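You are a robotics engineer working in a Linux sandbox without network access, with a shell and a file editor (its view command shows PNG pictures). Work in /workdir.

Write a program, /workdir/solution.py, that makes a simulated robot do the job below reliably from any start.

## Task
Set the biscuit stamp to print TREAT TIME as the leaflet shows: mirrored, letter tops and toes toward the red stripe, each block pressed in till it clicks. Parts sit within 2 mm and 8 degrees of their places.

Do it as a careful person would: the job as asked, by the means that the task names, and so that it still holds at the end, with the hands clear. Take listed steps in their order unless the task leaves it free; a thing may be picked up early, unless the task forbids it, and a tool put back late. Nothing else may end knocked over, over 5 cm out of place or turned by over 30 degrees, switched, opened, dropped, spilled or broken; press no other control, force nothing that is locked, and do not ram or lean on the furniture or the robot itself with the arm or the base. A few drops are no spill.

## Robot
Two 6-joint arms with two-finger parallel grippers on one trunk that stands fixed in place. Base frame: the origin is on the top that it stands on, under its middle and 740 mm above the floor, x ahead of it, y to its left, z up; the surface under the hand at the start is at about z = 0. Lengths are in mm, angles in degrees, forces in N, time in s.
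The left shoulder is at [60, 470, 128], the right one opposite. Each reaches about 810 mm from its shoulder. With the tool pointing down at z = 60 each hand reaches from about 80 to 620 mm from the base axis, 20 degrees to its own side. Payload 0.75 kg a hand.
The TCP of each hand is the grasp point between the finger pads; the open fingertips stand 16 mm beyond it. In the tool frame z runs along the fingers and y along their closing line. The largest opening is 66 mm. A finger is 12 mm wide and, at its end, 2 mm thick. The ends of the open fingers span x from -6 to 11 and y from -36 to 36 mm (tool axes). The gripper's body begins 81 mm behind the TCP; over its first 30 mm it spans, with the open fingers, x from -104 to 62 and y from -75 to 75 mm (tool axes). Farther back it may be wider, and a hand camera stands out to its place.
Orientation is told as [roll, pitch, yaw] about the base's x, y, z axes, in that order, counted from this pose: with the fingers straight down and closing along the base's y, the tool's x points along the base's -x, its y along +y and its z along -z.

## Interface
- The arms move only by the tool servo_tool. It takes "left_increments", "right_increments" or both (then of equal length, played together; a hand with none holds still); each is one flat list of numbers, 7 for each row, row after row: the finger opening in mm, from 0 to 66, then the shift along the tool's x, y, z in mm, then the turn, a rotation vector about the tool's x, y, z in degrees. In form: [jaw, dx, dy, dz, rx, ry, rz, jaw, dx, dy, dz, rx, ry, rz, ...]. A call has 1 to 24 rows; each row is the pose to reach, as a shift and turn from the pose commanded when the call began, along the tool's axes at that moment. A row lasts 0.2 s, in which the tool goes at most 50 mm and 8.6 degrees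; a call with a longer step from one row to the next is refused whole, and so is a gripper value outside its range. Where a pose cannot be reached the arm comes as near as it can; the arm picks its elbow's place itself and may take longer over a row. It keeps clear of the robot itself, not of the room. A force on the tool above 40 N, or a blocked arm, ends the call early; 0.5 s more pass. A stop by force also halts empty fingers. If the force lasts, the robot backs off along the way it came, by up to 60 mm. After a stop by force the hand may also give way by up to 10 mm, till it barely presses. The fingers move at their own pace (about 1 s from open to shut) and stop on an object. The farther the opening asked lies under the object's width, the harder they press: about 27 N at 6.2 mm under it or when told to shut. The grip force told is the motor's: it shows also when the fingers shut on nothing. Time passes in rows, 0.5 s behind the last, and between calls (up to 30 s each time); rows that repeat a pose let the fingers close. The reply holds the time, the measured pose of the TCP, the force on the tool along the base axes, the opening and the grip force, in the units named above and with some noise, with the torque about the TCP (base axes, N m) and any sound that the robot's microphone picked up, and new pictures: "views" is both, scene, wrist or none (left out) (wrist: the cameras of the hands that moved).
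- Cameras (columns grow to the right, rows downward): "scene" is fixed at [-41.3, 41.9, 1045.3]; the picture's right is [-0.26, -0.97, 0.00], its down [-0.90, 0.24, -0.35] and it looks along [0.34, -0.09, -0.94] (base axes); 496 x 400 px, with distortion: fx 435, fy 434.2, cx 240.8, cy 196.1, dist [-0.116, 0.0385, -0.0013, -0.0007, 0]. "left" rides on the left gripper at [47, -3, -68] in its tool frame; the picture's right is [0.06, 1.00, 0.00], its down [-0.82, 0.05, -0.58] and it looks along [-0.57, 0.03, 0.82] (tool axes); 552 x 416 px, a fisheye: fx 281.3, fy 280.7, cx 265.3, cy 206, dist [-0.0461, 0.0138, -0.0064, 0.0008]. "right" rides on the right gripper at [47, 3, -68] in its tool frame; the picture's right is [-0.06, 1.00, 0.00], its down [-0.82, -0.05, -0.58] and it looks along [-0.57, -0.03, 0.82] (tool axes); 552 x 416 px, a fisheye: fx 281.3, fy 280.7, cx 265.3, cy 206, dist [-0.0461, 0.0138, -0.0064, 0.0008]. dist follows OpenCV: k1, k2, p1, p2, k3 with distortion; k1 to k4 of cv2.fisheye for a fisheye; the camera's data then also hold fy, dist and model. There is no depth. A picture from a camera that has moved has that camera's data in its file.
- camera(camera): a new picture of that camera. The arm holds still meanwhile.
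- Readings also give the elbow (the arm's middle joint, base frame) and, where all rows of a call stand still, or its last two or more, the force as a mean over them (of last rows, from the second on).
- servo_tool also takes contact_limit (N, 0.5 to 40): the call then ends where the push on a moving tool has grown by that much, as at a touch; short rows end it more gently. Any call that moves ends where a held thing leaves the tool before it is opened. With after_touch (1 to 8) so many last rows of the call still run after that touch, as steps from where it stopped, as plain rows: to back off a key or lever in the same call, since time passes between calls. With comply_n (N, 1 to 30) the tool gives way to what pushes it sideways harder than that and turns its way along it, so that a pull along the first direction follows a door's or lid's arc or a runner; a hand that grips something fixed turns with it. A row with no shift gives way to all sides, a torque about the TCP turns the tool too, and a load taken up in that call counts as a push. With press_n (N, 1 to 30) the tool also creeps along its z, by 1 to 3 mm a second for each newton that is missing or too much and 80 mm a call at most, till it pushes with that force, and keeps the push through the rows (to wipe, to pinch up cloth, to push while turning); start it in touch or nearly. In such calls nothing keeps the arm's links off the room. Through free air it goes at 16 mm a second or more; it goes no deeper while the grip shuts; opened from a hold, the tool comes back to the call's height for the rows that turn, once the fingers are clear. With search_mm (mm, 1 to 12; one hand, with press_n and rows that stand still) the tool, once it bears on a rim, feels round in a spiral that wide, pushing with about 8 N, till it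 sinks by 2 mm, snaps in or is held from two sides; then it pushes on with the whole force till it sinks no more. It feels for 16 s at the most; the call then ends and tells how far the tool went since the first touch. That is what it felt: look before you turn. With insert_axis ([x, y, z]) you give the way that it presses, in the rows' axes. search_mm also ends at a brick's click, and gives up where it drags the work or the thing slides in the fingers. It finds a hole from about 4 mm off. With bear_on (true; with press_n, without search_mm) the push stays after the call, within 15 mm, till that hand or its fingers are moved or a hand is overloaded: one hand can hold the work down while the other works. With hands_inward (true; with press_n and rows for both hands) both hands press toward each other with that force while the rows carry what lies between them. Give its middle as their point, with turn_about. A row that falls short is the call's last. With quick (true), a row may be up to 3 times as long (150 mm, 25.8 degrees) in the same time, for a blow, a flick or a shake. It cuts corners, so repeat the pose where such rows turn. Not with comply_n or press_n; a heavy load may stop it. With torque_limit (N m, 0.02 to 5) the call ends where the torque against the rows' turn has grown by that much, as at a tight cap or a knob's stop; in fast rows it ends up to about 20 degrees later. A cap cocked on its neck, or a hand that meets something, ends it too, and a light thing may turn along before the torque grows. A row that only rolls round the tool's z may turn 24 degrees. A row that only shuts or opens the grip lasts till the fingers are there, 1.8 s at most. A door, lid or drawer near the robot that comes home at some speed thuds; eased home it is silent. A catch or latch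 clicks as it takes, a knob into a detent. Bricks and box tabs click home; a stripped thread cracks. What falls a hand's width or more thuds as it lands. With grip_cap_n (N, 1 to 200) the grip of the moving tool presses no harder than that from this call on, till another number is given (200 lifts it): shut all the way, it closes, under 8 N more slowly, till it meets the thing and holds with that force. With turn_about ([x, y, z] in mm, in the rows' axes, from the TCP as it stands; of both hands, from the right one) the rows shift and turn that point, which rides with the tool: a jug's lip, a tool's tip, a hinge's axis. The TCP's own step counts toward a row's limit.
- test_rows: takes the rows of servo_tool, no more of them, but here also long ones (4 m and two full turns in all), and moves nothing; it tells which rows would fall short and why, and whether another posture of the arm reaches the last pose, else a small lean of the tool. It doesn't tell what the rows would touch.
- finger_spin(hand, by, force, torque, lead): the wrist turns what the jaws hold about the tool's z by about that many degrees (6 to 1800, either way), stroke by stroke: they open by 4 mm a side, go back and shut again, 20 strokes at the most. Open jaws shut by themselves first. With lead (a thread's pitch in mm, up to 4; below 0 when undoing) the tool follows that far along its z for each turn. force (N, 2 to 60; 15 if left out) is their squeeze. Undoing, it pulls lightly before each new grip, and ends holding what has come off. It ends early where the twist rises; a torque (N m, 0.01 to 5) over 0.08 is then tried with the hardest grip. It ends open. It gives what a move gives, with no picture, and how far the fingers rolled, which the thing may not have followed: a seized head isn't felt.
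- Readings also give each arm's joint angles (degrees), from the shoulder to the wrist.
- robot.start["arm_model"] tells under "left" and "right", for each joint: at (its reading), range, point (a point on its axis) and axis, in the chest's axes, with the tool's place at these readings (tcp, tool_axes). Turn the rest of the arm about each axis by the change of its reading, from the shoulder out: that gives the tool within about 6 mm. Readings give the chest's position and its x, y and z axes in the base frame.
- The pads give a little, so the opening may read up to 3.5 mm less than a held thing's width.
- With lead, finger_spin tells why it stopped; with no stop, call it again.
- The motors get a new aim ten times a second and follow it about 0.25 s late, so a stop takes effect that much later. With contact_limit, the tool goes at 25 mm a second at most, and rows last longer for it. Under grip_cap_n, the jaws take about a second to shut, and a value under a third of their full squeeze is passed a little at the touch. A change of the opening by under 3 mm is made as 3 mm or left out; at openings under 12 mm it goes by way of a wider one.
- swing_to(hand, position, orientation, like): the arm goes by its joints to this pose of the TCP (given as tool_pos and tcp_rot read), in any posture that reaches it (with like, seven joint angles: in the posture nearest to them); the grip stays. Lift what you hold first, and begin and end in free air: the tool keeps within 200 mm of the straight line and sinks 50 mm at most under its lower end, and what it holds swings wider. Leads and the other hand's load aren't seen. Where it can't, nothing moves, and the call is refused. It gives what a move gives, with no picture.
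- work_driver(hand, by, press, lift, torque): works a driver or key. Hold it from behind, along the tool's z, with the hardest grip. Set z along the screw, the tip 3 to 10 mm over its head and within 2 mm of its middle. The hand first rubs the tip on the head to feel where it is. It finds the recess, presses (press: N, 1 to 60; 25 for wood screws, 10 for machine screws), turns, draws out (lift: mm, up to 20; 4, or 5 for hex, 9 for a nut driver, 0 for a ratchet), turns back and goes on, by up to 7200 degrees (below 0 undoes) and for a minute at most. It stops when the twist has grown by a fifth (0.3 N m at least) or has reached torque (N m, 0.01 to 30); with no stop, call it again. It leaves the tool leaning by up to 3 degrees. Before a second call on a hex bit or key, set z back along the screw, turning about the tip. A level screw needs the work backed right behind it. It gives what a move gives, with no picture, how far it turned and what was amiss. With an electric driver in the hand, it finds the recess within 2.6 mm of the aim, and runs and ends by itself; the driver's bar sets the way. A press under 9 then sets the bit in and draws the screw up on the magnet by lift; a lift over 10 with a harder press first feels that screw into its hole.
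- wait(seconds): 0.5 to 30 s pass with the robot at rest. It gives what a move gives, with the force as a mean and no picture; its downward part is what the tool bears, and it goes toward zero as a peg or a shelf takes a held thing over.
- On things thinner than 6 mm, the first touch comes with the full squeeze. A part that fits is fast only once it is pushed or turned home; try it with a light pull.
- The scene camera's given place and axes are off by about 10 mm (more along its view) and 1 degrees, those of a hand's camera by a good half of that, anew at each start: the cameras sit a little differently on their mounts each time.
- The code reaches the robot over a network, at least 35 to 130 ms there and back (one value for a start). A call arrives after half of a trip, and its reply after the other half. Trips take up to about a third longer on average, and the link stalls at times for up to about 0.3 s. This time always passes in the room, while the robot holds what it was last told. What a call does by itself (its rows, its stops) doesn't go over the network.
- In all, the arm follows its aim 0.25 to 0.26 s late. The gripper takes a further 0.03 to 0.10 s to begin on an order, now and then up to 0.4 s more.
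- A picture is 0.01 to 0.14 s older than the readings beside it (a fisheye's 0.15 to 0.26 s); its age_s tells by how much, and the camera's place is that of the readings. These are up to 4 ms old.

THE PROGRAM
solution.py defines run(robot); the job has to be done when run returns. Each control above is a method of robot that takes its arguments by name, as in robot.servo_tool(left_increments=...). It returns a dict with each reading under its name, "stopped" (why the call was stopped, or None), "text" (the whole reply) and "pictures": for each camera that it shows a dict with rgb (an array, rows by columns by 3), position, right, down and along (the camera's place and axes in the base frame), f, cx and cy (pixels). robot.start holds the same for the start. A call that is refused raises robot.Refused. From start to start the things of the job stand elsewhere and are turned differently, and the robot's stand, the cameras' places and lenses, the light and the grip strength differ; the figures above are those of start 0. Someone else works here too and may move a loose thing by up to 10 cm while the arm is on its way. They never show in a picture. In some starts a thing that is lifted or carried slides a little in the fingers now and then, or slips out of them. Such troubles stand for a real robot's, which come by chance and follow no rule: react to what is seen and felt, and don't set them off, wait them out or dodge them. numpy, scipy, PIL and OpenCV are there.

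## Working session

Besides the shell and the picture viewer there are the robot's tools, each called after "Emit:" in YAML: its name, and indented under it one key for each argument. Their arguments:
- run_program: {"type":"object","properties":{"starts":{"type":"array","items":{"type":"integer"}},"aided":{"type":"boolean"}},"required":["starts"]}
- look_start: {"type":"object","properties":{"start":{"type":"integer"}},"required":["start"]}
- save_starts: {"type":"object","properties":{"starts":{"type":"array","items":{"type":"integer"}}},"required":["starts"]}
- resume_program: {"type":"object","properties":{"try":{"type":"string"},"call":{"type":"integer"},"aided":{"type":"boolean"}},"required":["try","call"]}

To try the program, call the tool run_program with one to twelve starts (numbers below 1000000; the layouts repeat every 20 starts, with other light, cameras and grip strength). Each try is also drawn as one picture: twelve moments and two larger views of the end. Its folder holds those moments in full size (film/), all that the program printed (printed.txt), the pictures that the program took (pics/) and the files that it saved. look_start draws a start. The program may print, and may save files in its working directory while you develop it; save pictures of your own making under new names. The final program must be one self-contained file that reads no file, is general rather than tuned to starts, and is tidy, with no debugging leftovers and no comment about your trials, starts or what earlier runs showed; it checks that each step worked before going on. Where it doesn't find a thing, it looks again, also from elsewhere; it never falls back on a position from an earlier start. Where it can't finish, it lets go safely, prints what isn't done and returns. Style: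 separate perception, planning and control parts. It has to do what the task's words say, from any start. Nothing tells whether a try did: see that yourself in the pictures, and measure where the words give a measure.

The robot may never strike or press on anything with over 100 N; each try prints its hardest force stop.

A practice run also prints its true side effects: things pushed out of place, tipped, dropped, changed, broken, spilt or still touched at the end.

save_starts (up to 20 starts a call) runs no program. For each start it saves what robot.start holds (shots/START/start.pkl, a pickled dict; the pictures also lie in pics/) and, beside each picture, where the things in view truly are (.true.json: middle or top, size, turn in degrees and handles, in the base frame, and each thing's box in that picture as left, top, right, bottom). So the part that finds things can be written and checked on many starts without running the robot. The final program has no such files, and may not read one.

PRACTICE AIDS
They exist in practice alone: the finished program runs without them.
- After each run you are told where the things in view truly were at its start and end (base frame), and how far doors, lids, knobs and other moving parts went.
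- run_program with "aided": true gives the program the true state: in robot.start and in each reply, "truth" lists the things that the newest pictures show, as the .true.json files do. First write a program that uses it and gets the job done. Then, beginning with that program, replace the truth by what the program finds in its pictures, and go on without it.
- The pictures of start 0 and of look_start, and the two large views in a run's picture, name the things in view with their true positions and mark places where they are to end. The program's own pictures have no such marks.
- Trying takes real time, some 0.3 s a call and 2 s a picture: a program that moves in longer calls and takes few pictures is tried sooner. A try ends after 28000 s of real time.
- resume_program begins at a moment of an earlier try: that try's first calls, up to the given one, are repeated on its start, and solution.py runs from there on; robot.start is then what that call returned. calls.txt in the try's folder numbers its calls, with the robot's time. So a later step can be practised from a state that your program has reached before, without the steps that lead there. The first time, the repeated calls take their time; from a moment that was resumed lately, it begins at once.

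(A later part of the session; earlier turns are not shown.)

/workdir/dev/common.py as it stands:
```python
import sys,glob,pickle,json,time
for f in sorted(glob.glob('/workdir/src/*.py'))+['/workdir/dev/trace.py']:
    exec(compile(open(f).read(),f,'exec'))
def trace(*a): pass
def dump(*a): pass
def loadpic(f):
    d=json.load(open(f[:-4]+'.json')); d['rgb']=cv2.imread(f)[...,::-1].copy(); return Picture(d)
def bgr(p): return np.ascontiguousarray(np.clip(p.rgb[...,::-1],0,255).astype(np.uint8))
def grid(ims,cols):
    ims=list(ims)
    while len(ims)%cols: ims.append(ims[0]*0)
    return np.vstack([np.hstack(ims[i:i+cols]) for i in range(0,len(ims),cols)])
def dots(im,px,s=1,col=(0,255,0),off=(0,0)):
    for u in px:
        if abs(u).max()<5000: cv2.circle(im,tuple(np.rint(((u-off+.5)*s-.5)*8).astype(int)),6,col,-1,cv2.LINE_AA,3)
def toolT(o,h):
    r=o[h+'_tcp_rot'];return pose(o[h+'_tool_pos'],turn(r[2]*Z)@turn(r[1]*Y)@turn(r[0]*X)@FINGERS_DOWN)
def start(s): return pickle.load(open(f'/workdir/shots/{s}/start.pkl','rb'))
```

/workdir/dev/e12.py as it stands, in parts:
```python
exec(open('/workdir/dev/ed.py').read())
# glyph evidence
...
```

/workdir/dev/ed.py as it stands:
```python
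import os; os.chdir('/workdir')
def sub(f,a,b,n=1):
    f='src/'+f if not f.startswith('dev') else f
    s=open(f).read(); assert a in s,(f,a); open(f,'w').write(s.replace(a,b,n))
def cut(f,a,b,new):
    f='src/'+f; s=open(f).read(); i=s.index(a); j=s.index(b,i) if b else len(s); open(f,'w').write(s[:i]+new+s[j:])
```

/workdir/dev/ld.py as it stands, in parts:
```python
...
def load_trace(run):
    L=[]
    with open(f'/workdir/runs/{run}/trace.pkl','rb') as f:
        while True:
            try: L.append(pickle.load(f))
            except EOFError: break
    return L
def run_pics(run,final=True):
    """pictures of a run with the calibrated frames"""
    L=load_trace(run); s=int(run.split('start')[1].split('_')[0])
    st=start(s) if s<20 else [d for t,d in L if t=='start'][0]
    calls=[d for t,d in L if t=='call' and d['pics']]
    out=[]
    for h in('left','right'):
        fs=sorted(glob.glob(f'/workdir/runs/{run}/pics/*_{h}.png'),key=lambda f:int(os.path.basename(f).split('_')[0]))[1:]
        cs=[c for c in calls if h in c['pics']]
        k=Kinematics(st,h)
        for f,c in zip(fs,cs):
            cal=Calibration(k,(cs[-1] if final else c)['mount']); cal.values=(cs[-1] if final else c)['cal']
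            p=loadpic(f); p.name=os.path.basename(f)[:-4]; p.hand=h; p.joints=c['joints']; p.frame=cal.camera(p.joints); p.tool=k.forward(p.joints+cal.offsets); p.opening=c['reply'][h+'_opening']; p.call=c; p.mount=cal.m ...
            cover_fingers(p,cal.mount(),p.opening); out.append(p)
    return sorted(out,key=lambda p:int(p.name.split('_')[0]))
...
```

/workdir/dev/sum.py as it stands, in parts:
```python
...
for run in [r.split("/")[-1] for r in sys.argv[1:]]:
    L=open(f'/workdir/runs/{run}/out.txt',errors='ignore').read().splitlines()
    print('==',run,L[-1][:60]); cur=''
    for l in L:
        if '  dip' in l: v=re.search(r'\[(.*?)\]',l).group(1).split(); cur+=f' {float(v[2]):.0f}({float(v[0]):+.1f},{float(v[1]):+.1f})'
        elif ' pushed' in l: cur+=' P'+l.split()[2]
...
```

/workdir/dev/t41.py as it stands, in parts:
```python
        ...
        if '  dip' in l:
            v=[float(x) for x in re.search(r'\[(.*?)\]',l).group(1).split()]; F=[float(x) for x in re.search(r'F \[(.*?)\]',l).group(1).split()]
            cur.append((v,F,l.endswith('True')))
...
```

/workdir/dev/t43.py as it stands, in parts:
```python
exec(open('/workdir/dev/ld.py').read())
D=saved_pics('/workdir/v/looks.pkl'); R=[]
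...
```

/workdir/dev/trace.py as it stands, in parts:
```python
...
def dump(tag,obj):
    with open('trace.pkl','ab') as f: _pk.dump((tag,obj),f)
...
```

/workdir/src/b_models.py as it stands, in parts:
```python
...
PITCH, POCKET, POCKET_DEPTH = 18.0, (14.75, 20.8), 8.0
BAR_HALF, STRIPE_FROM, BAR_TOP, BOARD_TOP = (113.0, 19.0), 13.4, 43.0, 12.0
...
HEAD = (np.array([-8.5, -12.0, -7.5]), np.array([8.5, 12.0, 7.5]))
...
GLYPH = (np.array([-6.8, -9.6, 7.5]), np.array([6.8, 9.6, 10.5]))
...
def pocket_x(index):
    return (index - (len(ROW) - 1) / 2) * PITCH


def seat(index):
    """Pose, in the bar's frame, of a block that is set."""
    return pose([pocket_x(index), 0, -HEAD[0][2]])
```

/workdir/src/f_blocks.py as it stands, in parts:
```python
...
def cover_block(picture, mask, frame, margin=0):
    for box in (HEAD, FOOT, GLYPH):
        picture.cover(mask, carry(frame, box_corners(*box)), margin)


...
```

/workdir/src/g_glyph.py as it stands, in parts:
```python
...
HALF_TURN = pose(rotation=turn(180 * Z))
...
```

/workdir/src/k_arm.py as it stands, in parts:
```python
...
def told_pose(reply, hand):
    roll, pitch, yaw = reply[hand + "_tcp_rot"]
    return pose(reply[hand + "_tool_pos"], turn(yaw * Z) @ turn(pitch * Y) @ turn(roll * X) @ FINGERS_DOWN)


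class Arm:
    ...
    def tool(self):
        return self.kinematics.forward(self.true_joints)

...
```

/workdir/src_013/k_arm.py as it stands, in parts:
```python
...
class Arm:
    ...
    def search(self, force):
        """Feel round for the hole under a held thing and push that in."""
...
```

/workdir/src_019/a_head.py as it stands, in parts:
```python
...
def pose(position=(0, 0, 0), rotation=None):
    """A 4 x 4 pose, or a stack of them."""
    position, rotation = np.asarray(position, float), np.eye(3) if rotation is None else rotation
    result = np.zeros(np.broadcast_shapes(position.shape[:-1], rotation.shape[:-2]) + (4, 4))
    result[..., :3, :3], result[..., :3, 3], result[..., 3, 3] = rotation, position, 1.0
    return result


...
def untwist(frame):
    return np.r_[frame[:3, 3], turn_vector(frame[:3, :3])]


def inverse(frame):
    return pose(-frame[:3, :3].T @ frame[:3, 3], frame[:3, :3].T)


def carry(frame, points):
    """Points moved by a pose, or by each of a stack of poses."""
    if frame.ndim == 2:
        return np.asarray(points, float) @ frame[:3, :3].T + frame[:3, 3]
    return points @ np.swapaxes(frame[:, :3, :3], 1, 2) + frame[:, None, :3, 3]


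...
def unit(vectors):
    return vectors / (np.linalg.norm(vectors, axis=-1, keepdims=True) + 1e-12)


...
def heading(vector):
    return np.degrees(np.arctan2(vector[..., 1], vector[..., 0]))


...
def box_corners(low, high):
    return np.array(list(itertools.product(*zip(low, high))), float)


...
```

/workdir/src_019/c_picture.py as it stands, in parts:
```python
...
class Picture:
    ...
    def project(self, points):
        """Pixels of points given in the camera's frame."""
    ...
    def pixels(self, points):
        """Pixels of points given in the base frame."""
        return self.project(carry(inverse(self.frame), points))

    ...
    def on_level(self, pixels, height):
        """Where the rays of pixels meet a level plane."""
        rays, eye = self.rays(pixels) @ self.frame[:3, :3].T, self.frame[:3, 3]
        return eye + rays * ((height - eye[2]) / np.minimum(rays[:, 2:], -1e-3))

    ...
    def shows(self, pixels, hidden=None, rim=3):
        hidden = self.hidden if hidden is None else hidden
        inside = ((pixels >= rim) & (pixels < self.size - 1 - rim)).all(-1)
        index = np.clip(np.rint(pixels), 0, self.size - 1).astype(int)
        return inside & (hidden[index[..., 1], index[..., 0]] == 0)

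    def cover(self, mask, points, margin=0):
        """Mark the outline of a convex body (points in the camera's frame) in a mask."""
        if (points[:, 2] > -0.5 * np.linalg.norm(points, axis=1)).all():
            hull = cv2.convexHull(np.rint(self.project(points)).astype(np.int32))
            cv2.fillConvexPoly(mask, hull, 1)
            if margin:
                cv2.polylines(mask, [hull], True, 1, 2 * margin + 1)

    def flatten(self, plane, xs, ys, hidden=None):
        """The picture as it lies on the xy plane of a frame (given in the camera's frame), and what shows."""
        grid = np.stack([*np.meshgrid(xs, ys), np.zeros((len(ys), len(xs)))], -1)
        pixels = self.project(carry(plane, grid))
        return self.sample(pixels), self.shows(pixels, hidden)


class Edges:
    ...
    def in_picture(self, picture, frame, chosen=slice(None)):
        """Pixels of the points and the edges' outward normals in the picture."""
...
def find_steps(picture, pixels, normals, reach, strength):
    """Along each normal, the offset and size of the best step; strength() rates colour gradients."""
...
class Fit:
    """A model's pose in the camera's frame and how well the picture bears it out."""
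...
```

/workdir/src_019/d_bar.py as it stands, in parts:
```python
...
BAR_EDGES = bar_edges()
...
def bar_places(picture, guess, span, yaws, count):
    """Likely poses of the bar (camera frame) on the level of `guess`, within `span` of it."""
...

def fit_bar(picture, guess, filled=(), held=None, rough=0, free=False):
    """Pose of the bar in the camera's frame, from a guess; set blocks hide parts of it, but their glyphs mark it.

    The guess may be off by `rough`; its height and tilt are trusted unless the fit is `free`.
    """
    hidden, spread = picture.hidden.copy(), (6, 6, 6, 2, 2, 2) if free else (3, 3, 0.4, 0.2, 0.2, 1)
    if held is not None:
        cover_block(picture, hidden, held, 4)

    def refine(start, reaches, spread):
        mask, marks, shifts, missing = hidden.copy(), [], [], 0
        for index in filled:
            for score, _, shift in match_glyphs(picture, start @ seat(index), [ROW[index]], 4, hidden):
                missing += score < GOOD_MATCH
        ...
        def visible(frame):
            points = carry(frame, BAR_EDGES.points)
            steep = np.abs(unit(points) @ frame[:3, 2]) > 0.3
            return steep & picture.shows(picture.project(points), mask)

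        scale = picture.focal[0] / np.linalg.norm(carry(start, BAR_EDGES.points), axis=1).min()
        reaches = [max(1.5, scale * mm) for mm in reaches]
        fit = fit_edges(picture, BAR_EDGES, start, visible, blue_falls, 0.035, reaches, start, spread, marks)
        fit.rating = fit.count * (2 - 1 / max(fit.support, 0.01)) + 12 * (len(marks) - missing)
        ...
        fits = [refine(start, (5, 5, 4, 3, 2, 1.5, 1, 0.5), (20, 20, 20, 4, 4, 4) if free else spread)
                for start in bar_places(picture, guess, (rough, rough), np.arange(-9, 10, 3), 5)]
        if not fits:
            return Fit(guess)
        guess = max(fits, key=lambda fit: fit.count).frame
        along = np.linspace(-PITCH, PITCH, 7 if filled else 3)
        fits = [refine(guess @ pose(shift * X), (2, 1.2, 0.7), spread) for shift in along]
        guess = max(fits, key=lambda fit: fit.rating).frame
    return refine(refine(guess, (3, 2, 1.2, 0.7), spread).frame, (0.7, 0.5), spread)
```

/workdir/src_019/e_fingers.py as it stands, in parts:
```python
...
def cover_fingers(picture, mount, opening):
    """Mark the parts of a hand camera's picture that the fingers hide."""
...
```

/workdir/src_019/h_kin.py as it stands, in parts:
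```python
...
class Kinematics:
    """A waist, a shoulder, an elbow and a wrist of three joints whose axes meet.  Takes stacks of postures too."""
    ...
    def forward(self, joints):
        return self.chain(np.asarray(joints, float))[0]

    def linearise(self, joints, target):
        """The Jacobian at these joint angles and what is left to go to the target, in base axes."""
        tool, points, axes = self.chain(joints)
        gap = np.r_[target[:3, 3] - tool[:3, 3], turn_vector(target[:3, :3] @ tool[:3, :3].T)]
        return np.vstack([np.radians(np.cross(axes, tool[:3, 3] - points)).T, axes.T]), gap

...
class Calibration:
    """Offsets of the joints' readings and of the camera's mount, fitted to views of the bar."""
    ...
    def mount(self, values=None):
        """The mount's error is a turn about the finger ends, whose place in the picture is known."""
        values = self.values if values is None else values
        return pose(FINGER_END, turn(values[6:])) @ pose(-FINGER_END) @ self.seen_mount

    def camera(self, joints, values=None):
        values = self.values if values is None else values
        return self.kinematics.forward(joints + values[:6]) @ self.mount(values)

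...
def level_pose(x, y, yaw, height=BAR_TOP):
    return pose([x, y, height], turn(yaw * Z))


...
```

```bash
cd /workdir && cat > dev/t44.py <<'E'
# dataset of insertions: hover picture + state + dips
exec(open('/workdir/dev/ld.py').read())
import re
out=[]
for d in sorted(glob.glob('/workdir/runs/019_start*')+glob.glob('/workdir/runs/02[01]_start*')):
    run=os.path.basename(d)
    Ls=open(d+'/out.txt',errors='ignore').read().splitlines()
    cur=[];ins=[];tb=None
    for l in Ls:
        if '  bar ' in l and not cur: tb=float(l.split()[0])
        if '  dip' in l:
            v=[float(x) for x in re.search(r'\[(.*?)\]',l).group(1).split()]; F=[float(x) for x in re.search(r'F \[(.*?)\]',l).group(1).split()]
            cur.append(v+[F[2]])
        elif ('SEAT' in l or 'TROUBLE' in l) and cur:
            ins.append((tb,np.array(cur),'SEAT' in l)); cur=[]
    if not ins: continue
    L=load_trace(run); S=[x for k,x in L if k=='state']; st=[x for k,x in L if k=='start'][0]
    calls=[x for k,x in L if k=='call' and x['pics']]
    for t,dips,ok in ins:
        c=min(calls,key=lambda c:abs(c['reply']['t']-t)); h=c['hand']
        fs=sorted(glob.glob(f'{d}/pics/*_{h}.png'),key=lambda f:int(os.path.basename(f).split('_')[0]))[1:]
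        f=fs[[id(x) for x in calls if h in x['pics']].index(id(c))]
        s=[x for x in S if x['t']<=c['reply']['t']+.1][-1]; k=Kinematics(st,h); cal=Calibration(k,c['mount']); cal.values=c['cal']
        out.append(dict(run=run,t=t,f=f,hand=h,frame=cal.camera(c['joints']),tool=k.forward(c['joints']+cal.offsets),mount=cal.mount(),opening=c['reply'][h+'_opening'],bar=s['world']['bar'],filled=set(s['world']['filled']),hold=s['grasp'][1],dips=dips,ok=ok))
pickle.dump(out,open('/workdir/v/ins.pkl','wb')); print(len(out))
E
python dev/t44.py
cat > dev/t45.py <<'E'
exec(open('/workdir/dev/ld.py').read())
D=pickle.load(open('/workdir/v/ins.pkl','rb'))
src=open('/workdir/src/d_bar.py').read(); src=src[src.index('def fit_bar'):].replace('def fit_bar(','def fit_bar2(SP,').replace('(3, 3, 0.4, 0.2, 0.2, 1)','SP'); exec(src)
R=[]
for d in D:
    p=loadpic(d['f']); p.frame=d['frame']; p.tool=d['tool']; cover_fingers(p,d['mount'],d['opening'])
    load=inverse(p.frame)@p.tool@d['hold']; g=inverse(p.frame)@d['bar']
    i=int(round(carry(inverse(d['bar']),(p.tool@d['hold'])[:3,3])[0]/PITCH+5.5)); pt=np.array([pocket_x(i),0,0])
    A=fit_bar(p,g,d['filled'],load); a=carry(p.frame@A.frame,pt); r=dict(d,i=i,A=(A.support,A.count),az=a[2]-43)
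    for n,SP in dict(B=(3,3,1.5,.7,.7,1),C=(3,3,4,2,2,1)).items():
        B=fit_bar2(SP,p,A.frame,d['filled'],load); b=carry(p.frame@B.frame,pt); e=p.frame[:3,3]
        b2=e+(b-e)*(a[2]-e[2])/(b[2]-e[2])
        r[n]=np.r_[((b2-a)@p.tool[:3,:3])[:2],b[2]-a[2],B.support-A.support,untwist(inverse(A.frame)@B.frame)[3:]]
    R.append(r)
pickle.dump(R,open('/workdir/v/ins2.pkl','wb'))
for n in 'BC':
    M=np.array([r[n] for r in R]); print(n,'mean',M.mean(0),'sd',M.std(0))
for r in R:
    k=(r['dips'][:,2]<7.5).sum()
    if k>=3 or not r['ok'] or np.abs(r['C'][:2]).max()>.6: print(r['run'],r['t'],r['hand'][0],r['i'],len(r['filled']),'n',k,r['ok'],'last',r['dips'][-1][:3].round(1),'C',r['C'].round(1))
E
time python dev/t45.py
```

```text
331
B mean [ 0.02 -0.    0.13  0.02  0.43 -0.03  0.  ] sd [0.24 0.1  0.32 0.06 0.46 0.18 0.1 ]
C mean [ 0.01 -0.01  0.14  0.02  0.42 -0.05  0.  ] sd [0.27 0.11 0.36 0.07 0.55 0.33 0.11]
019_start0 483.0 r 2 5 n 2 True last [-0.1 -0.1  0.4] C [ 0.8  0.2  1.3 -0.   0.7  0.1 -0. ]
019_start0 682.0 r 4 7 n 5 True last [ 0.2 -1.1  2.3] C [ 0.   0.  -0.  -0.   0.2 -0.1  0.1]
019_start12 357.0 l 9 2 n 5 True last [-0.1  0.2  2.7] C [ 0.   0.  -0.   0.   0.3  0.   0. ]
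019_start13 435.0 r 9 4 n 12 False last [-0.4  1.   5.1] C [-0.1  0.   0.1 -0.   0.1 -0.2  0. ]
019_start13 491.0 r 9 4 n 18 False last [-0.2  0.4  3.8] C [ 0.   0.   0.   0.   0.4 -0.   0. ]
019_start13 572.0 r 9 4 n 1 False last [-0.1  0.1  2.5] C [-0.   0.  -0.   0.   0.4  0.   0. ]
019_start13 925.0 l 6 7 n 5 True last [-1.9  0.1 -2.5] C [-0.1 -0.1  0.3 -0.1  0.4 -0.1 -0. ]
019_start13 1134.0 l 3 8 n 4 True last [ 0.7 -0.2  1.1] C [ 0.   0.2  0.4  0.   0.8  0.2 -0. ]
019_start13 1242.0 r 11 9 n 1 True last [-0.   0.5  1.1] C [-0.8  0.1  1.2  0.   0.7 -1.1  0.1]
019_start14 311.0 l 3 2 n 3 True last [-0.2 -0.1  1.8] C [-0.   0.   0.   0.   0.4  0.   0. ]
019_start6 770.0 r 7 7 n 3 True last [0.2 0.  1.5] C [ 0.  -0.  -0.1  0.   0.1  0.1 -0. ]
019_start9 681.0 r 11 8 n 1 True last [-0.2 -0.4  0.9] C [-0.6  0.1  0.5  0.  -0.2 -1.5  0.4]
019_start9 846.0 r 0 10 n 2 True last [-0.1 -0.   0.3] C [ 1.4 -0.3  2.5  0.2 -0.4  0.5  0.2]
020_start13 971.0 r 11 10 n 1 True last [0.1 0.2 2.8] C [-0.7  0.2  0.8  0.1  0.6 -1.2  0.3]
020_start17 312.0 l 1 2 n 1 True last [-0.1 -0.3  1.2] C [ 0.7 -0.   0.8 -0.   1.1  0.   0. ]
020_start17 366.0 l 0 3 n 1 True last [-0.1  0.   3.4] C [ 1.7 -0.   0.8  0.  -0.1 -0.3  0. ]
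020_start26 194.0 r 2 0 n 3 True last [-0.4 -0.5  1.8] C [-0. -0.  0.  0. -0.  0.  0.]
020_start41 467.0 l 4 4 n 3 True last [ 0.8 -0.1  4.2] C [ 0.   0.  -0.   0.   0.9 -0.   0.1]
020_start52 348.0 l 9 3 n 3 True last [-0.1 -0.   1.8] C [0.  0.  0.3 0.1 0.5 0.2 0.1]
021_start60 377.0 r 5 3 n 4 True last [0.5 0.3 1. ] C [-0.  -0.   0.   0.   0.4  0.  -0. ]
021_start61 547.0 l 1 5 n 1 True last [ 0.3 -0.1  1.1] C [ 0.6 -0.   0.2  0.   0.9 -0.2  0. ]
021_start61 769.0 r 0 8 n 1 True last [-0.4  0.1  2.7] C [ 1.4  0.   0.6  0.1  1.3 -0.9  0.2]
021_start62 250.0 l 0 1 n 1 False last [-0.2 -0.3  4.7] C [-0.1 -0.   0.5  0.   0.5  0.1  0. ]
021_start62 283.0 l 0 1 n 8 False last [-2.3 -0.2  4.8] C [-0.1  0.   0.7  0.   0.4  0.2 -0. ]
021_start62 350.0 l 0 1 n 6 False last [-1.4  0.   4.8] C [-0.   0.   0.6  0.  -0.3  0.2  0. ]
021_start62 405.0 l 0 1 n 9 False last [0.3 0.4 5.5] C [-0.   0.   0.5  0.   0.1  0.1 -0. ]
021_start62 558.0 l 1 2 n 8 False last [-0.2 -0.8  5.3] C [ 0.1 -0.   0.1 -0.  -0.1  0.   0. ]
021_start62 836.0 l 0 6 n 1 True last [ 0.6 -0.5  1.5] C [ 1.5 -0.1  0.3  0.1  1.3 -0.9  0.2]
021_start63 830.0 l 4 7 n 3 True last [ 0.5 -0.4  2.4] C [-0.   0.1  0.1 -0.   0.4  0.   0. ]
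021_start64 517.0 r 0 6 n 1 True last [-0.1 -0.6  0.9] C [ 1.6 -0.   0.1  0.2  0.9 -0.9  0.1]
021_start68 271.0 l 2 1 n 3 True last [0.3 0.1 2.8] C [-0.   0.   0.   0.  -0.9  0.  -0. ]
021_start68 818.0 l 0 10 n 1 True last [-0.4  0.3  2.9] C [ 1.3  0.  -0.3  0.1  1.3 -0.8  0.1]
021_start69 254.0 r 10 1 n 4 True last [-0.8 -1.   1.4] C [ 0.  0. -0. -0. -0. -0.  0.]
021_start69 490.0 l 3 5 n 3 True last [0.2 0.1 3.2] C [ 0.   0.  -0.1  0.   0.6 -0.   0. ]
021_start69 706.0 r 11 8 n 1 True last [-0.6 -0.2  2.2] C [-0.9  0.3  1.   0.3  0.9 -2.2  0.5]
021_start69 880.0 r 0 10 n 2 True last [-0.1  0.   0.9] C [ 1.6 -0.1  2.2  0.2  0.9  0.1  0.1]
021_start70 748.0 r 7 8 n 3 True last [-0.4 -0.2  1.8] C [-0.   0.1 -0.   0.   0.4 -0.  -0.1]
021_start74 304.0 l 3 2 n 3 True last [-0.6  0.   1.3] C [-0.   0.   0.  -0.   0.8 -0.   0. ]
021_start74 1147.0 l 1 10 n 1 True last [-0.  -0.2  1.4] C [ 0.4 -0.9 -0.3  0.3  1.5 -1.1 -0.8]
real	0m35.009s
user	0m33.664s
sys	0m0.456s
```

```bash
cd /workdir && cat > dev/t46.py <<'E'
exec(open('/workdir/dev/ld.py').read())
R=pickle.load(open('/workdir/v/ins2.pkl','rb'))
rows=[]
for d in R:
    p=loadpic(d['f']); p.frame=d['frame']; p.tool=d['tool']; cover_fingers(p,d['mount'],d['opening'])
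    load=inverse(p.frame)@p.tool@d['hold']; g=inverse(p.frame)@d['bar']; i=d['i']
    A=fit_bar(p,g,d['filled'],load)
    s=np.sign(p.tool[:3,0]@d['bar'][:3,0])   # camera side along the bar
    mask=p.hidden.copy(); cover_block(p,mask,load,4)
    for j in d['filled']:
        for box in (HEAD,GLYPH): p.cover(mask,carry(A.frame@seat(j),box_corners(*box)),2)
    res={}
    for dj in (2,1,0,-1,-2,-3,-4,-5):
        j=i+int(s)*dj
        if not 0<=j<12: continue
        for side in (1,-1):   # 1: the edge on the camera's side
            line=4*j+(2 if side*s>0 else 0); ch=np.flatnonzero(BAR_EDGES.line==line)
            px,n=BAR_EDGES.in_picture(p,A.frame,ch)
            if p.shows(px,mask).mean()<.8: continue
            off,size=find_steps(p,px,n,4.,blue_falls)
            mm=np.linalg.norm(p.project(carry(A.frame,BAR_EDGES.points[ch]+.1*X))-px,axis=1).mean()/.1
            res[dj,side]=-side*np.median(off)/mm   # + toward tool x
    d['res']=res; rows.append(d)
pickle.dump(rows,open('/workdir/v/ins3.pkl','wb'))
for k in sorted({k for d in rows for k in d['res']},reverse=True):
    v=np.array([d['res'][k] for d in rows if k in d['res']]); print(k,len(v),np.percentile(v,[10,50,90]).round(2))
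for d in rows:
    if (0,1) in d['res'] and (d['i'] in(0,11) or abs(d['res'][0,1])>.6): print(d['run'],d['t'],d['hand'][0],d['i'],'n',(d['dips'][:,2]<7.5).sum(),d['ok'],d['dips'][-1][:3].round(1),round(d['res'][0,1],2))
E
time python dev/t46.py
```

```text
(2, 1) 114 [-0.16 -0.    0.16]
(2, -1) 142 [-0.08  0.05  0.34]
(1, 1) 107 [-0.12  0.    0.12]
(1, -1) 150 [-0.11 -0.01  0.11]
(0, 1) 172 [-0.05  0.03  0.13]
(-2, -1) 34 [-0.18  0.01  0.14]
(-3, 1) 46 [-0.03  0.03  0.17]
(-3, -1) 82 [-0.1   0.08  0.28]
(-4, 1) 69 [-0.07  0.03  0.16]
(-4, -1) 56 [-0.2   0.07  0.39]
(-5, 1) 47 [-0.18 -0.02  0.08]
(-5, -1) 48 [-0.12  0.18  0.53]
019_start0 948.0 r 11 n 1 True [0.  0.  1.6] 0.02
019_start12 856.0 r 11 n 1 True [-0.5  0.2  1.6] 0.1
019_start13 838.0 l 0 n 2 True [-0.4 -0.5  1. ] 0.08
019_start13 1322.0 r 5 n 0 True [ 1.9 -0.4  8. ] -1.74
019_start14 617.0 l 0 n 1 True [-0.7  0.4  1.4] 0.03
019_start15 383.0 r 11 n 1 True [0.  0.  1.8] 0.04
019_start15 487.0 r 0 n 1 True [ 0.2 -0.4  1.8] -0.01
019_start6 322.0 r 11 n 1 True [-0.  -0.3  1.6] -0.01
019_start6 542.0 l 0 n 1 True [-1.3 -0.2  0.6] -1.06
019_start9 846.0 r 0 n 2 True [-0.1 -0.   0.3] 0.02
020_start13 530.0 l 0 n 2 True [-0.1  0.1  1.6] 0.03
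020_start17 366.0 l 0 n 1 True [-0.1  0.   3.4] -0.03
020_start17 429.0 r 11 n 1 True [-0.3  0.4  1.8] 0.02
020_start18 225.0 l 0 n 1 True [ 0.2 -0.4  1.4] -0.07
020_start19 374.0 l 0 n 1 True [-0.1  0.4  1.6] 0.05
020_start26 578.0 l 0 n 1 True [0.1 0.1 2.1] 0.08
020_start33 527.0 l 0 n 1 True [ 0.2 -0.2  1. ] 0.03
020_start33 920.0 r 11 n 1 True [0.4 0.5 1.4] -0.0
020_start52 751.0 r 11 n 1 True [-0.4  0.   1.4] 0.03
021_start60 962.0 r 11 n 1 True [0.3 0.4 1.4] 0.27
021_start61 769.0 r 0 n 1 True [-0.4  0.1  2.7] -0.15
021_start62 250.0 l 0 n 1 False [-0.2 -0.3  4.7] -1.46
021_start62 283.0 l 0 n 8 False [-2.3 -0.2  4.8] -1.6
021_start62 350.0 l 0 n 6 False [-1.4  0.   4.8] -1.57
021_start62 405.0 l 0 n 9 False [0.3 0.4 5.5] -1.62
021_start62 836.0 l 0 n 1 True [ 0.6 -0.5  1.5] -0.03
021_start63 687.0 r 11 n 1 True [ 0.8 -0.2  2.1] 0.03
021_start64 180.0 r 11 n 1 True [-0.5 -0.5  1.3] -0.0
021_start64 517.0 r 0 n 1 True [-0.1 -0.6  0.9] 0.05
021_start67 649.0 r 0 n 1 True [0.  0.7 1.8] 0.03
021_start67 858.0 r 11 n 1 True [ 0.2 -0.   3.2] 0.15
021_start68 208.0 r 11 n 1 True [-0.9  0.2  1.4] 0.01
021_start68 818.0 l 0 n 1 True [-0.4  0.3  2.9] 0.02
021_start69 880.0 r 0 n 2 True [-0.1  0.   0.9] 0.73
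021_start70 912.0 r 11 n 1 True [-0.7 -0.6  4.9] 0.07
021_start71 620.0 l 0 n 1 True [0.1 0.2 1.8] 0.05
021_start74 654.0 l 0 n 1 True [0.2 0.3 1.1] 0.02
real	0m14.792s
user	0m14.565s
sys	0m0.328s
```

```bash
cd /workdir && cat > dev/t47.py <<'E'
exec(open('/workdir/dev/ld.py').read())
R=pickle.load(open('/workdir/v/ins3.pkl','rb'))
src=open('/workdir/src/d_bar.py').read(); src=src[src.index('def fit_bar'):].replace('def fit_bar(','def fit_bar2(').replace("return refine(refine(guess, (3, 2, 1.2, 0.7), spread).frame, (0.7, 0.5), spread)","return refine(refine(guess, (1, 0.7, 0.7), spread).frame, (0.7, 0.5), spread)"); exec(src)
for d in R:
    bad=max([abs(v) for k,v in d['res'].items() if k[0]>=0],default=0)
    if bad<.7: continue
    p=loadpic(d['f']); p.frame=d['frame']; p.tool=d['tool']; cover_fingers(p,d['mount'],d['opening'])
    load=inverse(p.frame)@p.tool@d['hold']; g=inverse(p.frame)@d['bar']; s=np.sign(p.tool[:3,0]@d['bar'][:3,0])
    A=fit_bar(p,g,d['filled'],load)
    print(d['run'],d['t'],d['i'],len(d['filled']),{k:round(float(v),1) for k,v in d['res'].items() if k[0]>=0},'A',round(A.support,2),A.count,round(A.rating),untwist(inverse(g)@A.frame).round(1))
    for dx in(-1.5,1.5):
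        B=fit_bar2(p,g@pose(untwist(inverse(g)@A.frame)[:3]*[1,1,0]+dx*s*X),d['filled'],load); u=untwist(inverse(A.frame)@B.frame)
        print('    ',dx,round(s*u[0],2),round(B.support,2),B.count,round(B.rating),untwist(inverse(g)@B.frame).round(1))
E
time python dev/t47.py
```

```text
019_start13 1322.0 5 10 {(1, -1): -1.8, (0, 1): -1.7} A 0.49 30 59 [ 0.4 -0.9  0.3  0.4  0.1  0.3]
     -1.5 0.04 0.48 29 57 [ 0.4 -1.   0.2  0.4  0.1  0.3]
     1.5 0.03 0.48 29 57 [ 0.4 -1.   0.3  0.4  0.1  0.3]
019_start6 542.0 0 4 {(0, 1): -1.1} A 0.95 163 166 [-1.4 -0.2  1.   0.1 -0.2  0. ]
     -1.5 -1.23 0.88 152 143 [-0.2 -0.2 -0.2 -0.1 -0.  -0. ]
     1.5 -1.22 0.88 152 143 [-0.2 -0.2 -0.2 -0.  -0.  -0. ]
019_start9 518.0 1 6 {(1, 1): -0.6, (1, -1): 0.7, (0, 1): -0.3} A 0.71 84 73 [ 0.1 -0.   0.4  0.1  0.1  0. ]
     -1.5 0.01 0.71 84 73 [ 0.  -0.   0.4  0.1  0.1  0. ]
     1.5 -0.0 0.7 83 71 [ 0.1 -0.   0.5  0.1  0.1  0. ]
019_start9 604.0 9 7 {(2, 1): -0.2, (2, -1): 1.0} A 0.68 74 87 [ 0.1  0.5 -0.3  0.   0.1  0.4]
     -1.5 -0.01 0.69 75 89 [ 0.1  0.5 -0.3  0.   0.   0.4]
     1.5 -0.02 0.68 74 87 [ 0.   0.5 -0.3  0.   0.   0.4]
021_start62 250.0 0 1 {(0, 1): -1.5} A 0.91 299 268 [-1.7  0.6  0.9  0.1  0.   0. ]
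     -1.5 -1.87 0.89 294 259 [ 0.1  0.7 -0.3 -0.  -0.   0. ]
     1.5 -0.0 0.91 300 270 [-1.7  0.6  0.9  0.1  0.   0. ]
021_start62 283.0 0 1 {(0, 1): -1.6} A 0.92 302 277 [-1.2  0.5  0.7  0.1  0.  -0.1]
     -1.5 -1.99 0.93 302 278 [ 0.8  0.5 -0.5  0.  -0.  -0.1]
     1.5 -1.91 0.93 302 278 [ 0.7  0.5 -0.5  0.  -0.  -0.1]
021_start62 350.0 0 1 {(0, 1): -1.6} A 0.94 305 284 [-0.5  0.4  1.   0.   0.  -0.1]
     -1.5 -1.99 0.94 304 283 [ 1.5  0.5 -0.2 -0.1 -0.  -0.1]
     1.5 -2.0 0.93 303 281 [ 1.5  0.5 -0.2 -0.1 -0.  -0.1]
021_start62 405.0 0 1 {(0, 1): -1.6} A 0.92 303 276 [-0.8 -0.6  1.1  0.   0.  -0.1]
     -1.5 -2.03 0.92 297 272 [ 1.2 -0.6 -0.1 -0.  -0.1 -0.1]
     1.5 0.01 0.9 298 266 [-0.8 -0.6  1.1  0.   0.  -0.1]
021_start69 880.0 0 10 {(0, 1): 0.7} A 0.64 58 61 [0.5 0.5 0.6 0.1 0.1 0. ]
     -1.5 0.42 0.67 61 67 [0.1 0.6 1.  0.1 0.  0.1]
     1.5 0.49 0.68 62 69 [0.  0.6 1.  0.1 0.1 0.1]
021_start70 253.0 6 1 {(2, 1): 0.9, (2, -1): -0.0, (1, 1): 0.0, (1, -1): 0.1, (0, 1): 0.0} A 0.98 183 191 [-0.4 -0.2 -0.3  0.2  0.   0.1]
     -1.5 -0.0 0.98 183 191 [-0.4 -0.2 -0.3  0.2  0.   0.1]
     1.5 0.02 0.97 179 185 [-0.4 -0.2 -0.3  0.1  0.1  0.1]
real	0m1.369s
user	0m1.456s
sys	0m0.063s
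```

```bash
cd /workdir && cat runs/0{17,18,19,20,21}_*/out.txt | grep -a calview | awk '{print $(NF-1)}' | sort -n | awk '{a[NR]=$1} END{for(i=1;i<=40;i++) printf "%s ",a[i]; print "...",a[int(NR/2)],NR}'
cat > /tmp/e.py <<'E'
exec(open('/workdir/dev/ed.py').read())
sub('d_bar.py','''            steep = np.abs(unit(points) @ frame[:3, 2]) > 0.3
            return steep & picture.shows(picture.project(points), mask)
''','''            steep = np.abs(unit(points) @ frame[:3, 2]) > 0.3
            # From beyond an end, the frame's pale side shows and would pass for its top.
            ahead = BAR_EDGES.points[:, 0] / BAR_HALF[0]
            side_shows = (np.abs(ahead) > 0.999) & (ahead * inverse(frame)[0, 3] > BAR_HALF[0])
            return steep & ~side_shows & picture.shows(picture.project(points), mask)
''')
s=open('/workdir/src/d_bar.py').read().rstrip('\n')
s+='''


def search_bar(picture):
    """The best fit of the bar, wherever it lies before the robot and however it is turned; its pose in the base frame."""
    middle = inverse(picture.frame) @ level_pose(260, 0, 0)
    fits = [fit_bar(picture, place @ half, rough=10, free=True)
            for place in bar_places(picture, middle, (200, 200), np.arange(-180, 180, 4), 3) for half in (pose(), HALF_TURN)]
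    best = max(fits, key=lambda fit: fit.rating, default=Fit(middle))
    bar = picture.frame @ best.frame
    best.frame = level_pose(*picture.on_level(picture.pixels(bar[:3, 3]), BAR_TOP)[0, :2], heading(bar[:3, 0]))
    return best


'''
open('/workdir/src/d_bar.py','w').write(s)
E
python /tmp/e.py; python dev/t46.py | grep "start62\|start6 \|^("
cat > dev/t48.py <<'E'
exec(open('/workdir/dev/ld.py').read())
which=sys.argv[1]
for s in list(range(100,140)):
    tr=[o for c in('scene','left','right') for o in (lambda j:j if isinstance(j,list) else j.get('things',j))(json.load(open(f'/workdir/shots/{s}/pics/000_{c}.true.json')))]
    bar=[o for o in tr if 'stamp bar' in str(o)]
    p=loadpic(f'/workdir/shots/{s}/pics/000_{which}.png')
    if which!='scene': st=start(s); cover_fingers(p,inverse(told_pose(st,which))@p.told,66)
    t=time.time(); f=search_bar(p); m=bar[0]['middle'] if bar else [0,0]
    print(s,m[:2],(f.frame[:2,3]-m[:2]).round(),round(heading(f.frame[:3,0])),round(f.support,2),f.count,round(f.rating),round(time.time()-t,1),flush=True)
E
head -c 300 shots/100/pics/000_scene.true.json; (python dev/t48.py scene > v/s.txt 2>&1 &  python dev/t48.py left > v/l.txt 2>&1; wait); paste v/s.txt v/l.txt | cut -c1-150
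```

```text
0.04 0.05 0.08 0.16 0.16 0.22 0.3 0.3 0.31 0.33 0.35 0.35 0.71 0.71 0.71 0.71 0.71 0.72 0.72 0.72 0.72 0.72 0.73 0.8 0.81 0.82 0.82 0.82 0.83 0.84 0.84 0.84 0.84 0.85 0.85 0.85 0.86 0.86 0.86 0.87 ... 0.99 638
(2, 1) 114 [-0.16 -0.    0.16]
(2, -1) 142 [-0.08  0.05  0.34]
(1, 1) 107 [-0.08  0.01  0.12]
(1, -1) 150 [-0.11 -0.    0.12]
(0, 1) 172 [-0.03  0.03  0.11]
(-2, -1) 34 [-0.12  0.01  0.14]
(-3, 1) 46 [-0.01  0.04  0.17]
(-3, -1) 82 [-0.08  0.09  0.28]
(-4, 1) 69 [-0.03  0.05  0.16]
(-4, -1) 56 [-0.09  0.1   0.39]
(-5, 1) 47 [-0.1  -0.    0.13]
(-5, -1) 48 [0.01 0.22 0.53]
019_start6 322.0 r 11 n 1 True [-0.  -0.3  1.6] -0.01
019_start6 542.0 l 0 n 1 True [-1.3 -0.2  0.6] -0.1
021_start62 250.0 l 0 n 1 False [-0.2 -0.3  4.7] -0.07
021_start62 283.0 l 0 n 8 False [-2.3 -0.2  4.8] -0.08
021_start62 350.0 l 0 n 6 False [-1.4  0.   4.8] -0.05
021_start62 405.0 l 0 n 9 False [0.3 0.4 5.5] -0.08
021_start62 836.0 l 0 n 1 True [ 0.6 -0.5  1.5] -0.01
{"time_s": 0.0, "things": [{"name": "type block", "centre": [446.0, -52.0, 21.0], "size": [17.0, 24.0, 25.0], "yaw": -149.0, "tilt": 90, "foot_top_z": [12.0, 29.0], "box": [230, 157, 243, 170]}, {"name": "type block", "centre": [403.0, 10.0, 21.0], "size": [17.0, 24.0, 25.0], "yaw": 113.0, "tilt": 9Traceback (most recent call last):	Traceback (most recent call last):
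  File "/workdir/dev/t48.py", line 8, in <module>	  File "/workdir/dev/t48.py", line 8, in <module>
    t=time.time(); f=search_bar(p); m=bar[0]['middle'] if bar else [0,0]	    t=time.time(); f=search_bar(p); m=bar[0]['middle'] if bar else [0,0]
                                      ~~~~~~^^^^^^^^^^	                                      ~~~~~~^^^^^^^^^^
KeyError: 'middle'	KeyError: 'middle'
```

```bash
cd /workdir && sed -i "s/bar\[0\]\['middle'\]/bar[0]['centre']/" dev/t48.py; (python dev/t48.py scene > v/s.txt 2>&1 &  python dev/t48.py left > v/l.txt 2>&1; wait); paste v/s.txt v/l.txt | cut -c1-150; python - <<'E'
import pickle
for d in pickle.load(open('/workdir/v/ins3.pkl','rb')):
    if d['run']=='021_start62' and d['t'] in(558,619): print(d['t'],{k:round(float(v),1) for k,v in d['res'].items()})
E
```

```text
100 [283.0, -20.0] [ -9. -16.] -90 0.99 405 402 3.3	100 [283.0, -20.0] [ -1. -13.] -91 1.0 355 355 3.7
101 [233.0, -70.0] [-9. 15.] -90 0.93 380 352 3.4	101 [233.0, -70.0] [-18. -11.] -89 0.98 313 305 3.8
102 [233.0, 30.0] [34.  7.] -90 1.0 428 428 3.4	102 [233.0, 30.0] [ -2. -13.] -88 1.0 390 390 3.7
103 [283.0, -20.0] [-8.  7.] -90 1.0 406 404 3.2	103 [283.0, -20.0] [16. 22.] -90 0.96 391 374 3.4
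104 [233.0, -70.0] [-8. 10.] -90 0.89 365 322 3.5	104 [233.0, -70.0] [12. 55.] -87 1.0 168 168 3.5
105 [233.0, 30.0] [1. 3.] -90 0.94 384 360 3.3	105 [233.0, 30.0] [11. 14.] -88 1.0 426 424 3.4
106 [183.0, 30.0] [6. 9.] -91 0.88 359 310 3.4	106 [183.0, 30.0] [ 242. -198.] -74 0.25 73 -151 3.6
107 [233.0, -70.0] [17. 10.] -88 0.98 418 408 3.4	107 [233.0, -70.0] [ -6. 104.] -89 1.0 58 58 3.6
108 [183.0, 30.0] [11. -5.] -88 0.92 393 358 3.3	108 [183.0, 30.0] [270. -12.] -86 0.39 121 -72 3.2
109 [233.0, -70.0] [2. 4.] -89 0.86 350 292 3.0	109 [233.0, -70.0] [ 159. -144.] 90 0.46 101 -18 3.2
110 [283.0, 30.0] [29. -4.] -89 0.81 331 254 3.1	110 [283.0, 30.0] [  1. -25.] -90 0.77 309 219 3.4
111 [233.0, 30.0] [-16.  -3.] -90 0.96 390 372 3.0	111 [233.0, 30.0] [ 205. -154.] 83 0.2 44 -134 3.2
112 [233.0, 30.0] [16. 13.] -85 0.79 321 234 2.9	112 [233.0, 30.0] [-5. -1.] -93 1.0 391 391 3.1
113 [233.0, -70.0] [11.  2.] -91 0.89 365 322 3.0	113 [233.0, -70.0] [161. -39.] -76 0.26 105 -198 3.1
114 [283.0, -20.0] [-3. 21.] -91 0.97 397 386 2.9	114 [283.0, -20.0] [-12. -11.] -91 0.89 267 233 3.0
115 [183.0, -20.0] [ 12. -17.] -90 0.98 398 388 2.7	115 [183.0, -20.0] [-3. -8.] 88 0.7 50 29 2.9
116 [233.0, -70.0] [-6.  2.] -91 0.92 374 340 2.7	116 [233.0, -70.0] [4. 9.] -90 1.0 126 126 2.9
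117 [233.0, 30.0] [-25.   4.] -92 0.85 362 296 2.7	117 [233.0, 30.0] [-16. -25.] -90 1.0 373 372 3.0
118 [183.0, -20.0] [10. 15.] -89 0.87 354 300 2.7	118 [183.0, -20.0] [ 250. -120.] -95 0.34 91 -86 2.9
119 [233.0, 30.0] [-14. -11.] -88 0.84 361 294 2.7	119 [233.0, 30.0] [ -5. -13.] -91 0.94 370 348 2.9
120 [283.0, -20.0] [-7. 10.] -90 1.0 426 424 2.8	120 [283.0, -20.0] [ -7. -18.] -91 1.0 351 351 2.7
121 [233.0, -70.0] [1. 6.] -92 0.83 337 266 2.6	121 [233.0, -70.0] [-5.  1.] -89 0.98 420 412 2.8
122 [233.0, 30.0] [ 5. -6.] -87 0.81 331 254 2.6	122 [233.0, 30.0] [ -7. -26.] -88 1.0 331 331 2.5
123 [283.0, -20.0] [-2. -2.] -89 0.8 344 260 2.5	123 [283.0, -20.0] [23. 20.] -90 0.99 403 398 3.0
124 [233.0, -70.0] [17.  9.] -88 0.79 321 234 2.5	124 [233.0, -70.0] [ 9. 32.] -87 1.0 238 237 2.9
125 [233.0, 30.0] [17. -7.] -90 0.99 424 420 2.8	125 [233.0, 30.0] [9. 3.] -88 1.0 175 175 3.1
126 [183.0, 30.0] [-7. 10.] -91 0.91 370 332 2.9	126 [183.0, 30.0] [ 217. -161.] 102 0.25 101 -206 3.1
127 [233.0, -70.0] [-6. -1.] -89 0.96 412 396 2.9	127 [233.0, -70.0] [-10. -10.] -89 0.95 170 161 3.3
128 [183.0, 30.0] [21. 12.] -90 0.97 394 380 2.9	128 [183.0, 30.0] [ 267. -149.] -84 0.0 0 -1 2.8
129 [233.0, -70.0] [ 5. -6.] -91 0.92 393 358 3.0	129 [233.0, -70.0] [ 198. -176.] -94 0.27 67 -116 3.1
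130 [283.0, 30.0] [10. 14.] -88 0.87 355 302 2.8	130 [283.0, 30.0] [174.   3.] 90 0.21 71 -191 2.9
131 [233.0, 30.0] [  3. -21.] -91 0.89 362 316 2.8	131 [233.0, 30.0] [ 209. -151.] 85 0.25 47 -97 3.0
132 [233.0, 30.0] [0. 5.] -89 0.97 415 402 2.8	132 [233.0, 30.0] [-11.  -1.] -93 0.95 384 363 2.9
133 [233.0, -70.0] [ 28. -23.] -90 0.75 304 200 2.8	133 [233.0, -70.0] [172. -97.] -92 0.23 85 -204 3.2
134 [283.0, -20.0] [-6. 27.] -88 0.78 318 228 2.8	134 [283.0, -20.0] [-12. -17.] -92 1.0 304 303 3.0
135 [183.0, -20.0] [6. 8.] -92 0.79 340 252 2.8	135 [183.0, -20.0] [-5. -9.] -91 0.99 81 80 3.2
136 [233.0, -70.0] [-10.  11.] -89 0.98 418 408 2.9	136 [233.0, -70.0] [148. -39.] -75 0.26 105 -198 3.2
137 [233.0, 30.0] [10. -8.] -91 0.9 366 324 3.0	137 [233.0, 30.0] [237. -36.] 100 0.18 30 -105 3.1
138 [183.0, -20.0] [-9. 10.] -90 1.0 406 404 3.1	138 [183.0, -20.0] [ 241. -180.] -94 0.37 124 -87 3.0
139 [233.0, 30.0] [-1. 15.] -89 0.92 377 346 2.9	139 [233.0, 30.0] [291. -36.] -48 0.0 0 -1 2.8
558.0 {(1, 1): -0.1, (1, -1): 0.1, (0, 1): -0.1, (-2, -1): -0.1, (-3, 1): 0.1, (-3, -1): 0.1, (-4, 1): 0.1, (-4, -1): 0.1, (-5, 1): -0.0, (-5, -1): 0.0}
619.0 {(1, 1): -0.0, (1, -1): 0.1, (0, 1): -0.0, (-3, 1): 0.0, (-3, -1): 0.0, (-4, 1): 0.0, (-4, -1): 0.3, (-5, 1): 0.1, (-5, -1): 0.5}
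```

```bash
cd /workdir && cat > dev/t49.py <<'E'
# backlash? pairs of bar fits (hover, seat) against joint directions
exec(open('/workdir/dev/ld.py').read())
import re
A=[];B=[]
for d in sorted(glob.glob('/workdir/runs/02[01]_start*')):
    run=os.path.basename(d); L=load_trace(run); st=[x for k,x in L if k=='start'][0]
    S=[x for k,x in L if k=='state']
    if not S: continue
    ks={h:Kinematics(st,h) for h in('left','right')}
    state={h:(np.zeros(6),None,None) for h in ks}; obs=[]
    bars=[(float(l.split()[0]),np.array([float(x) for x in re.search(r'\[(.*?)\]',l).group(1).split()]),int(l.split()[-1])) for l in open(d+'/out.txt',errors='ignore') if '  bar ' in l]
    for k,c in L:
        if k!='call': continue
        h=c['hand']; way,last,lastaim=state[h]
        if last is not None:
            ch=c['joints']-last; way=way.copy()
            for j in range(6):
                if abs(ch[j])>.06 or len(c['aims'])>4:
                    da=np.diff(np.r_[lastaim[j],c['aims'][:,j]]); da=da[np.abs(da)>.03]
                    way[j]=np.sign(ch[j]) if len(c['aims'])<=4 or not len(da) else np.sign(da[-1])
        state[h]=(way,c['joints'],c['aims'][-1])
        if c['pics']:
            t=c['reply']['t']; b=[x for x in bars if abs(x[0]-t)<.51]
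            if b and b[0][2]>120:
                s=[x for x in S if x['t']<=t+.1][-1]; obs.append((t,h,way,c['joints']+c['cal'][:6],s['t'],b[0][1],s['world']['bar']))
    for a,b in zip(obs,obs[1:]):
        if a[4]==b[4] and a[1]==b[1] and len([o for o in obs if o[4]==a[4]])==2:
            k=ks[a[1]]; J=k.linearise(a[3],k.forward(a[3]))[0]; R=a[6][:3,:3]
            e=b[5][:3]+.4*a[5][:3]*[1,1,0]-a[5][:3]   # change of the seen bar, bar frame
            A.append((R.T@J[:3]*(b[2]-a[2]))[:2]); B.append(e[:2])
A=np.array(A);B=np.array(B); print(len(A),B.std(0),np.percentile(np.abs(B),[50,90,97],axis=0).T)
M=np.c_[A.reshape(-1,6),np.tile(np.eye(2),(len(A),1))]; x,res,_,_=np.linalg.lstsq(M,B.ravel(),rcond=None); r=B.ravel()-M@x
print(x.round(3),(np.sqrt(np.diag(np.linalg.pinv(M.T@M)))*r.std()).round(3),r.reshape(-1,2).std(0))
E
python - <<'E'
import numpy as np
np.set_printoptions(precision=3)
exec(open('/workdir/dev/t49.py').read().replace("print(x.round(3),","np.set_printoptions(precision=3);print(x.round(3),"))
E
```

```text
numpy/_core/_methods.py:222: RuntimeWarning: Degrees of freedom <= 0 for slice
  ret = _var(a, axis=axis, dtype=dtype, out=out, ddof=ddof,
numpy/_core/_methods.py:180: RuntimeWarning: invalid value encountered in divide
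  arrmean = um.true_divide(arrmean, div, out=arrmean,
numpy/_core/_methods.py:214: RuntimeWarning: invalid value encountered in scalar divide
  ret = ret.dtype.type(ret / rcount)
Traceback (most recent call last):
  File "<stdin>", line 3, in <module>
  File "<string>", line 31, in <module>
IndexError: index -1 is out of bounds for axis 0 with size 0
```

```bash
cd /workdir && sed -i "s/if x\['t'\]<=t+.1\]\[-1\]/if x['t']<t-.01][-1]/; s/print(x.round(3),/np.set_printoptions(precision=3);print(x.round(3),/" dev/t49.py && python dev/t49.py 2>&1 | tail -5
```

```text
93 [0.53 0.24] [[0.35 0.9  1.16]
 [0.16 0.42 0.56]]
[-0.001 -0.307 -0.006  0.006 -0.005 -6.448 -0.117  0.036] [ 0.004  0.056  0.012  0.008  0.018 16.36   0.036  0.043] [0.417 0.232]
```

```bash
cd /workdir && cat > dev/t50.py <<'E'
exec(open('/workdir/dev/ld.py').read())
run='021_start64'; P=run_pics(run); S=[d for k,d in load_trace(run) if k=='state']; bar=S[0]['world']['board']
ims=[]
for p,z in((P[0],-22),(P[6],-22),(P[14],-22)):
    f=fit_bar(p,inverse(p.frame)@bar,free=True).frame
    flat,sh=p.flatten(f@pose(z*Z),np.arange(-150,150,.25),np.arange(45,-45,-.25)); im=np.ascontiguousarray(np.clip(flat[...,::-1],0,255).astype(np.uint8))
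    for x in range(-140,141,20): cv2.line(im,(int((x+150)*4),0),(int((x+150)*4),10),(0,255,0)); cv2.putText(im,str(x),(int((x+150)*4)-10,22),0,.4,(0,255,0))
    for y in(-31,-22,22,31): cv2.line(im,(0,int((45-y)*4)),(60,int((45-y)*4)),(0,255,0))
    ims.append(im)
cv2.imwrite('v/a.png',np.vstack(ims))
E
python dev/t50.py
```

```text
(no output)
```

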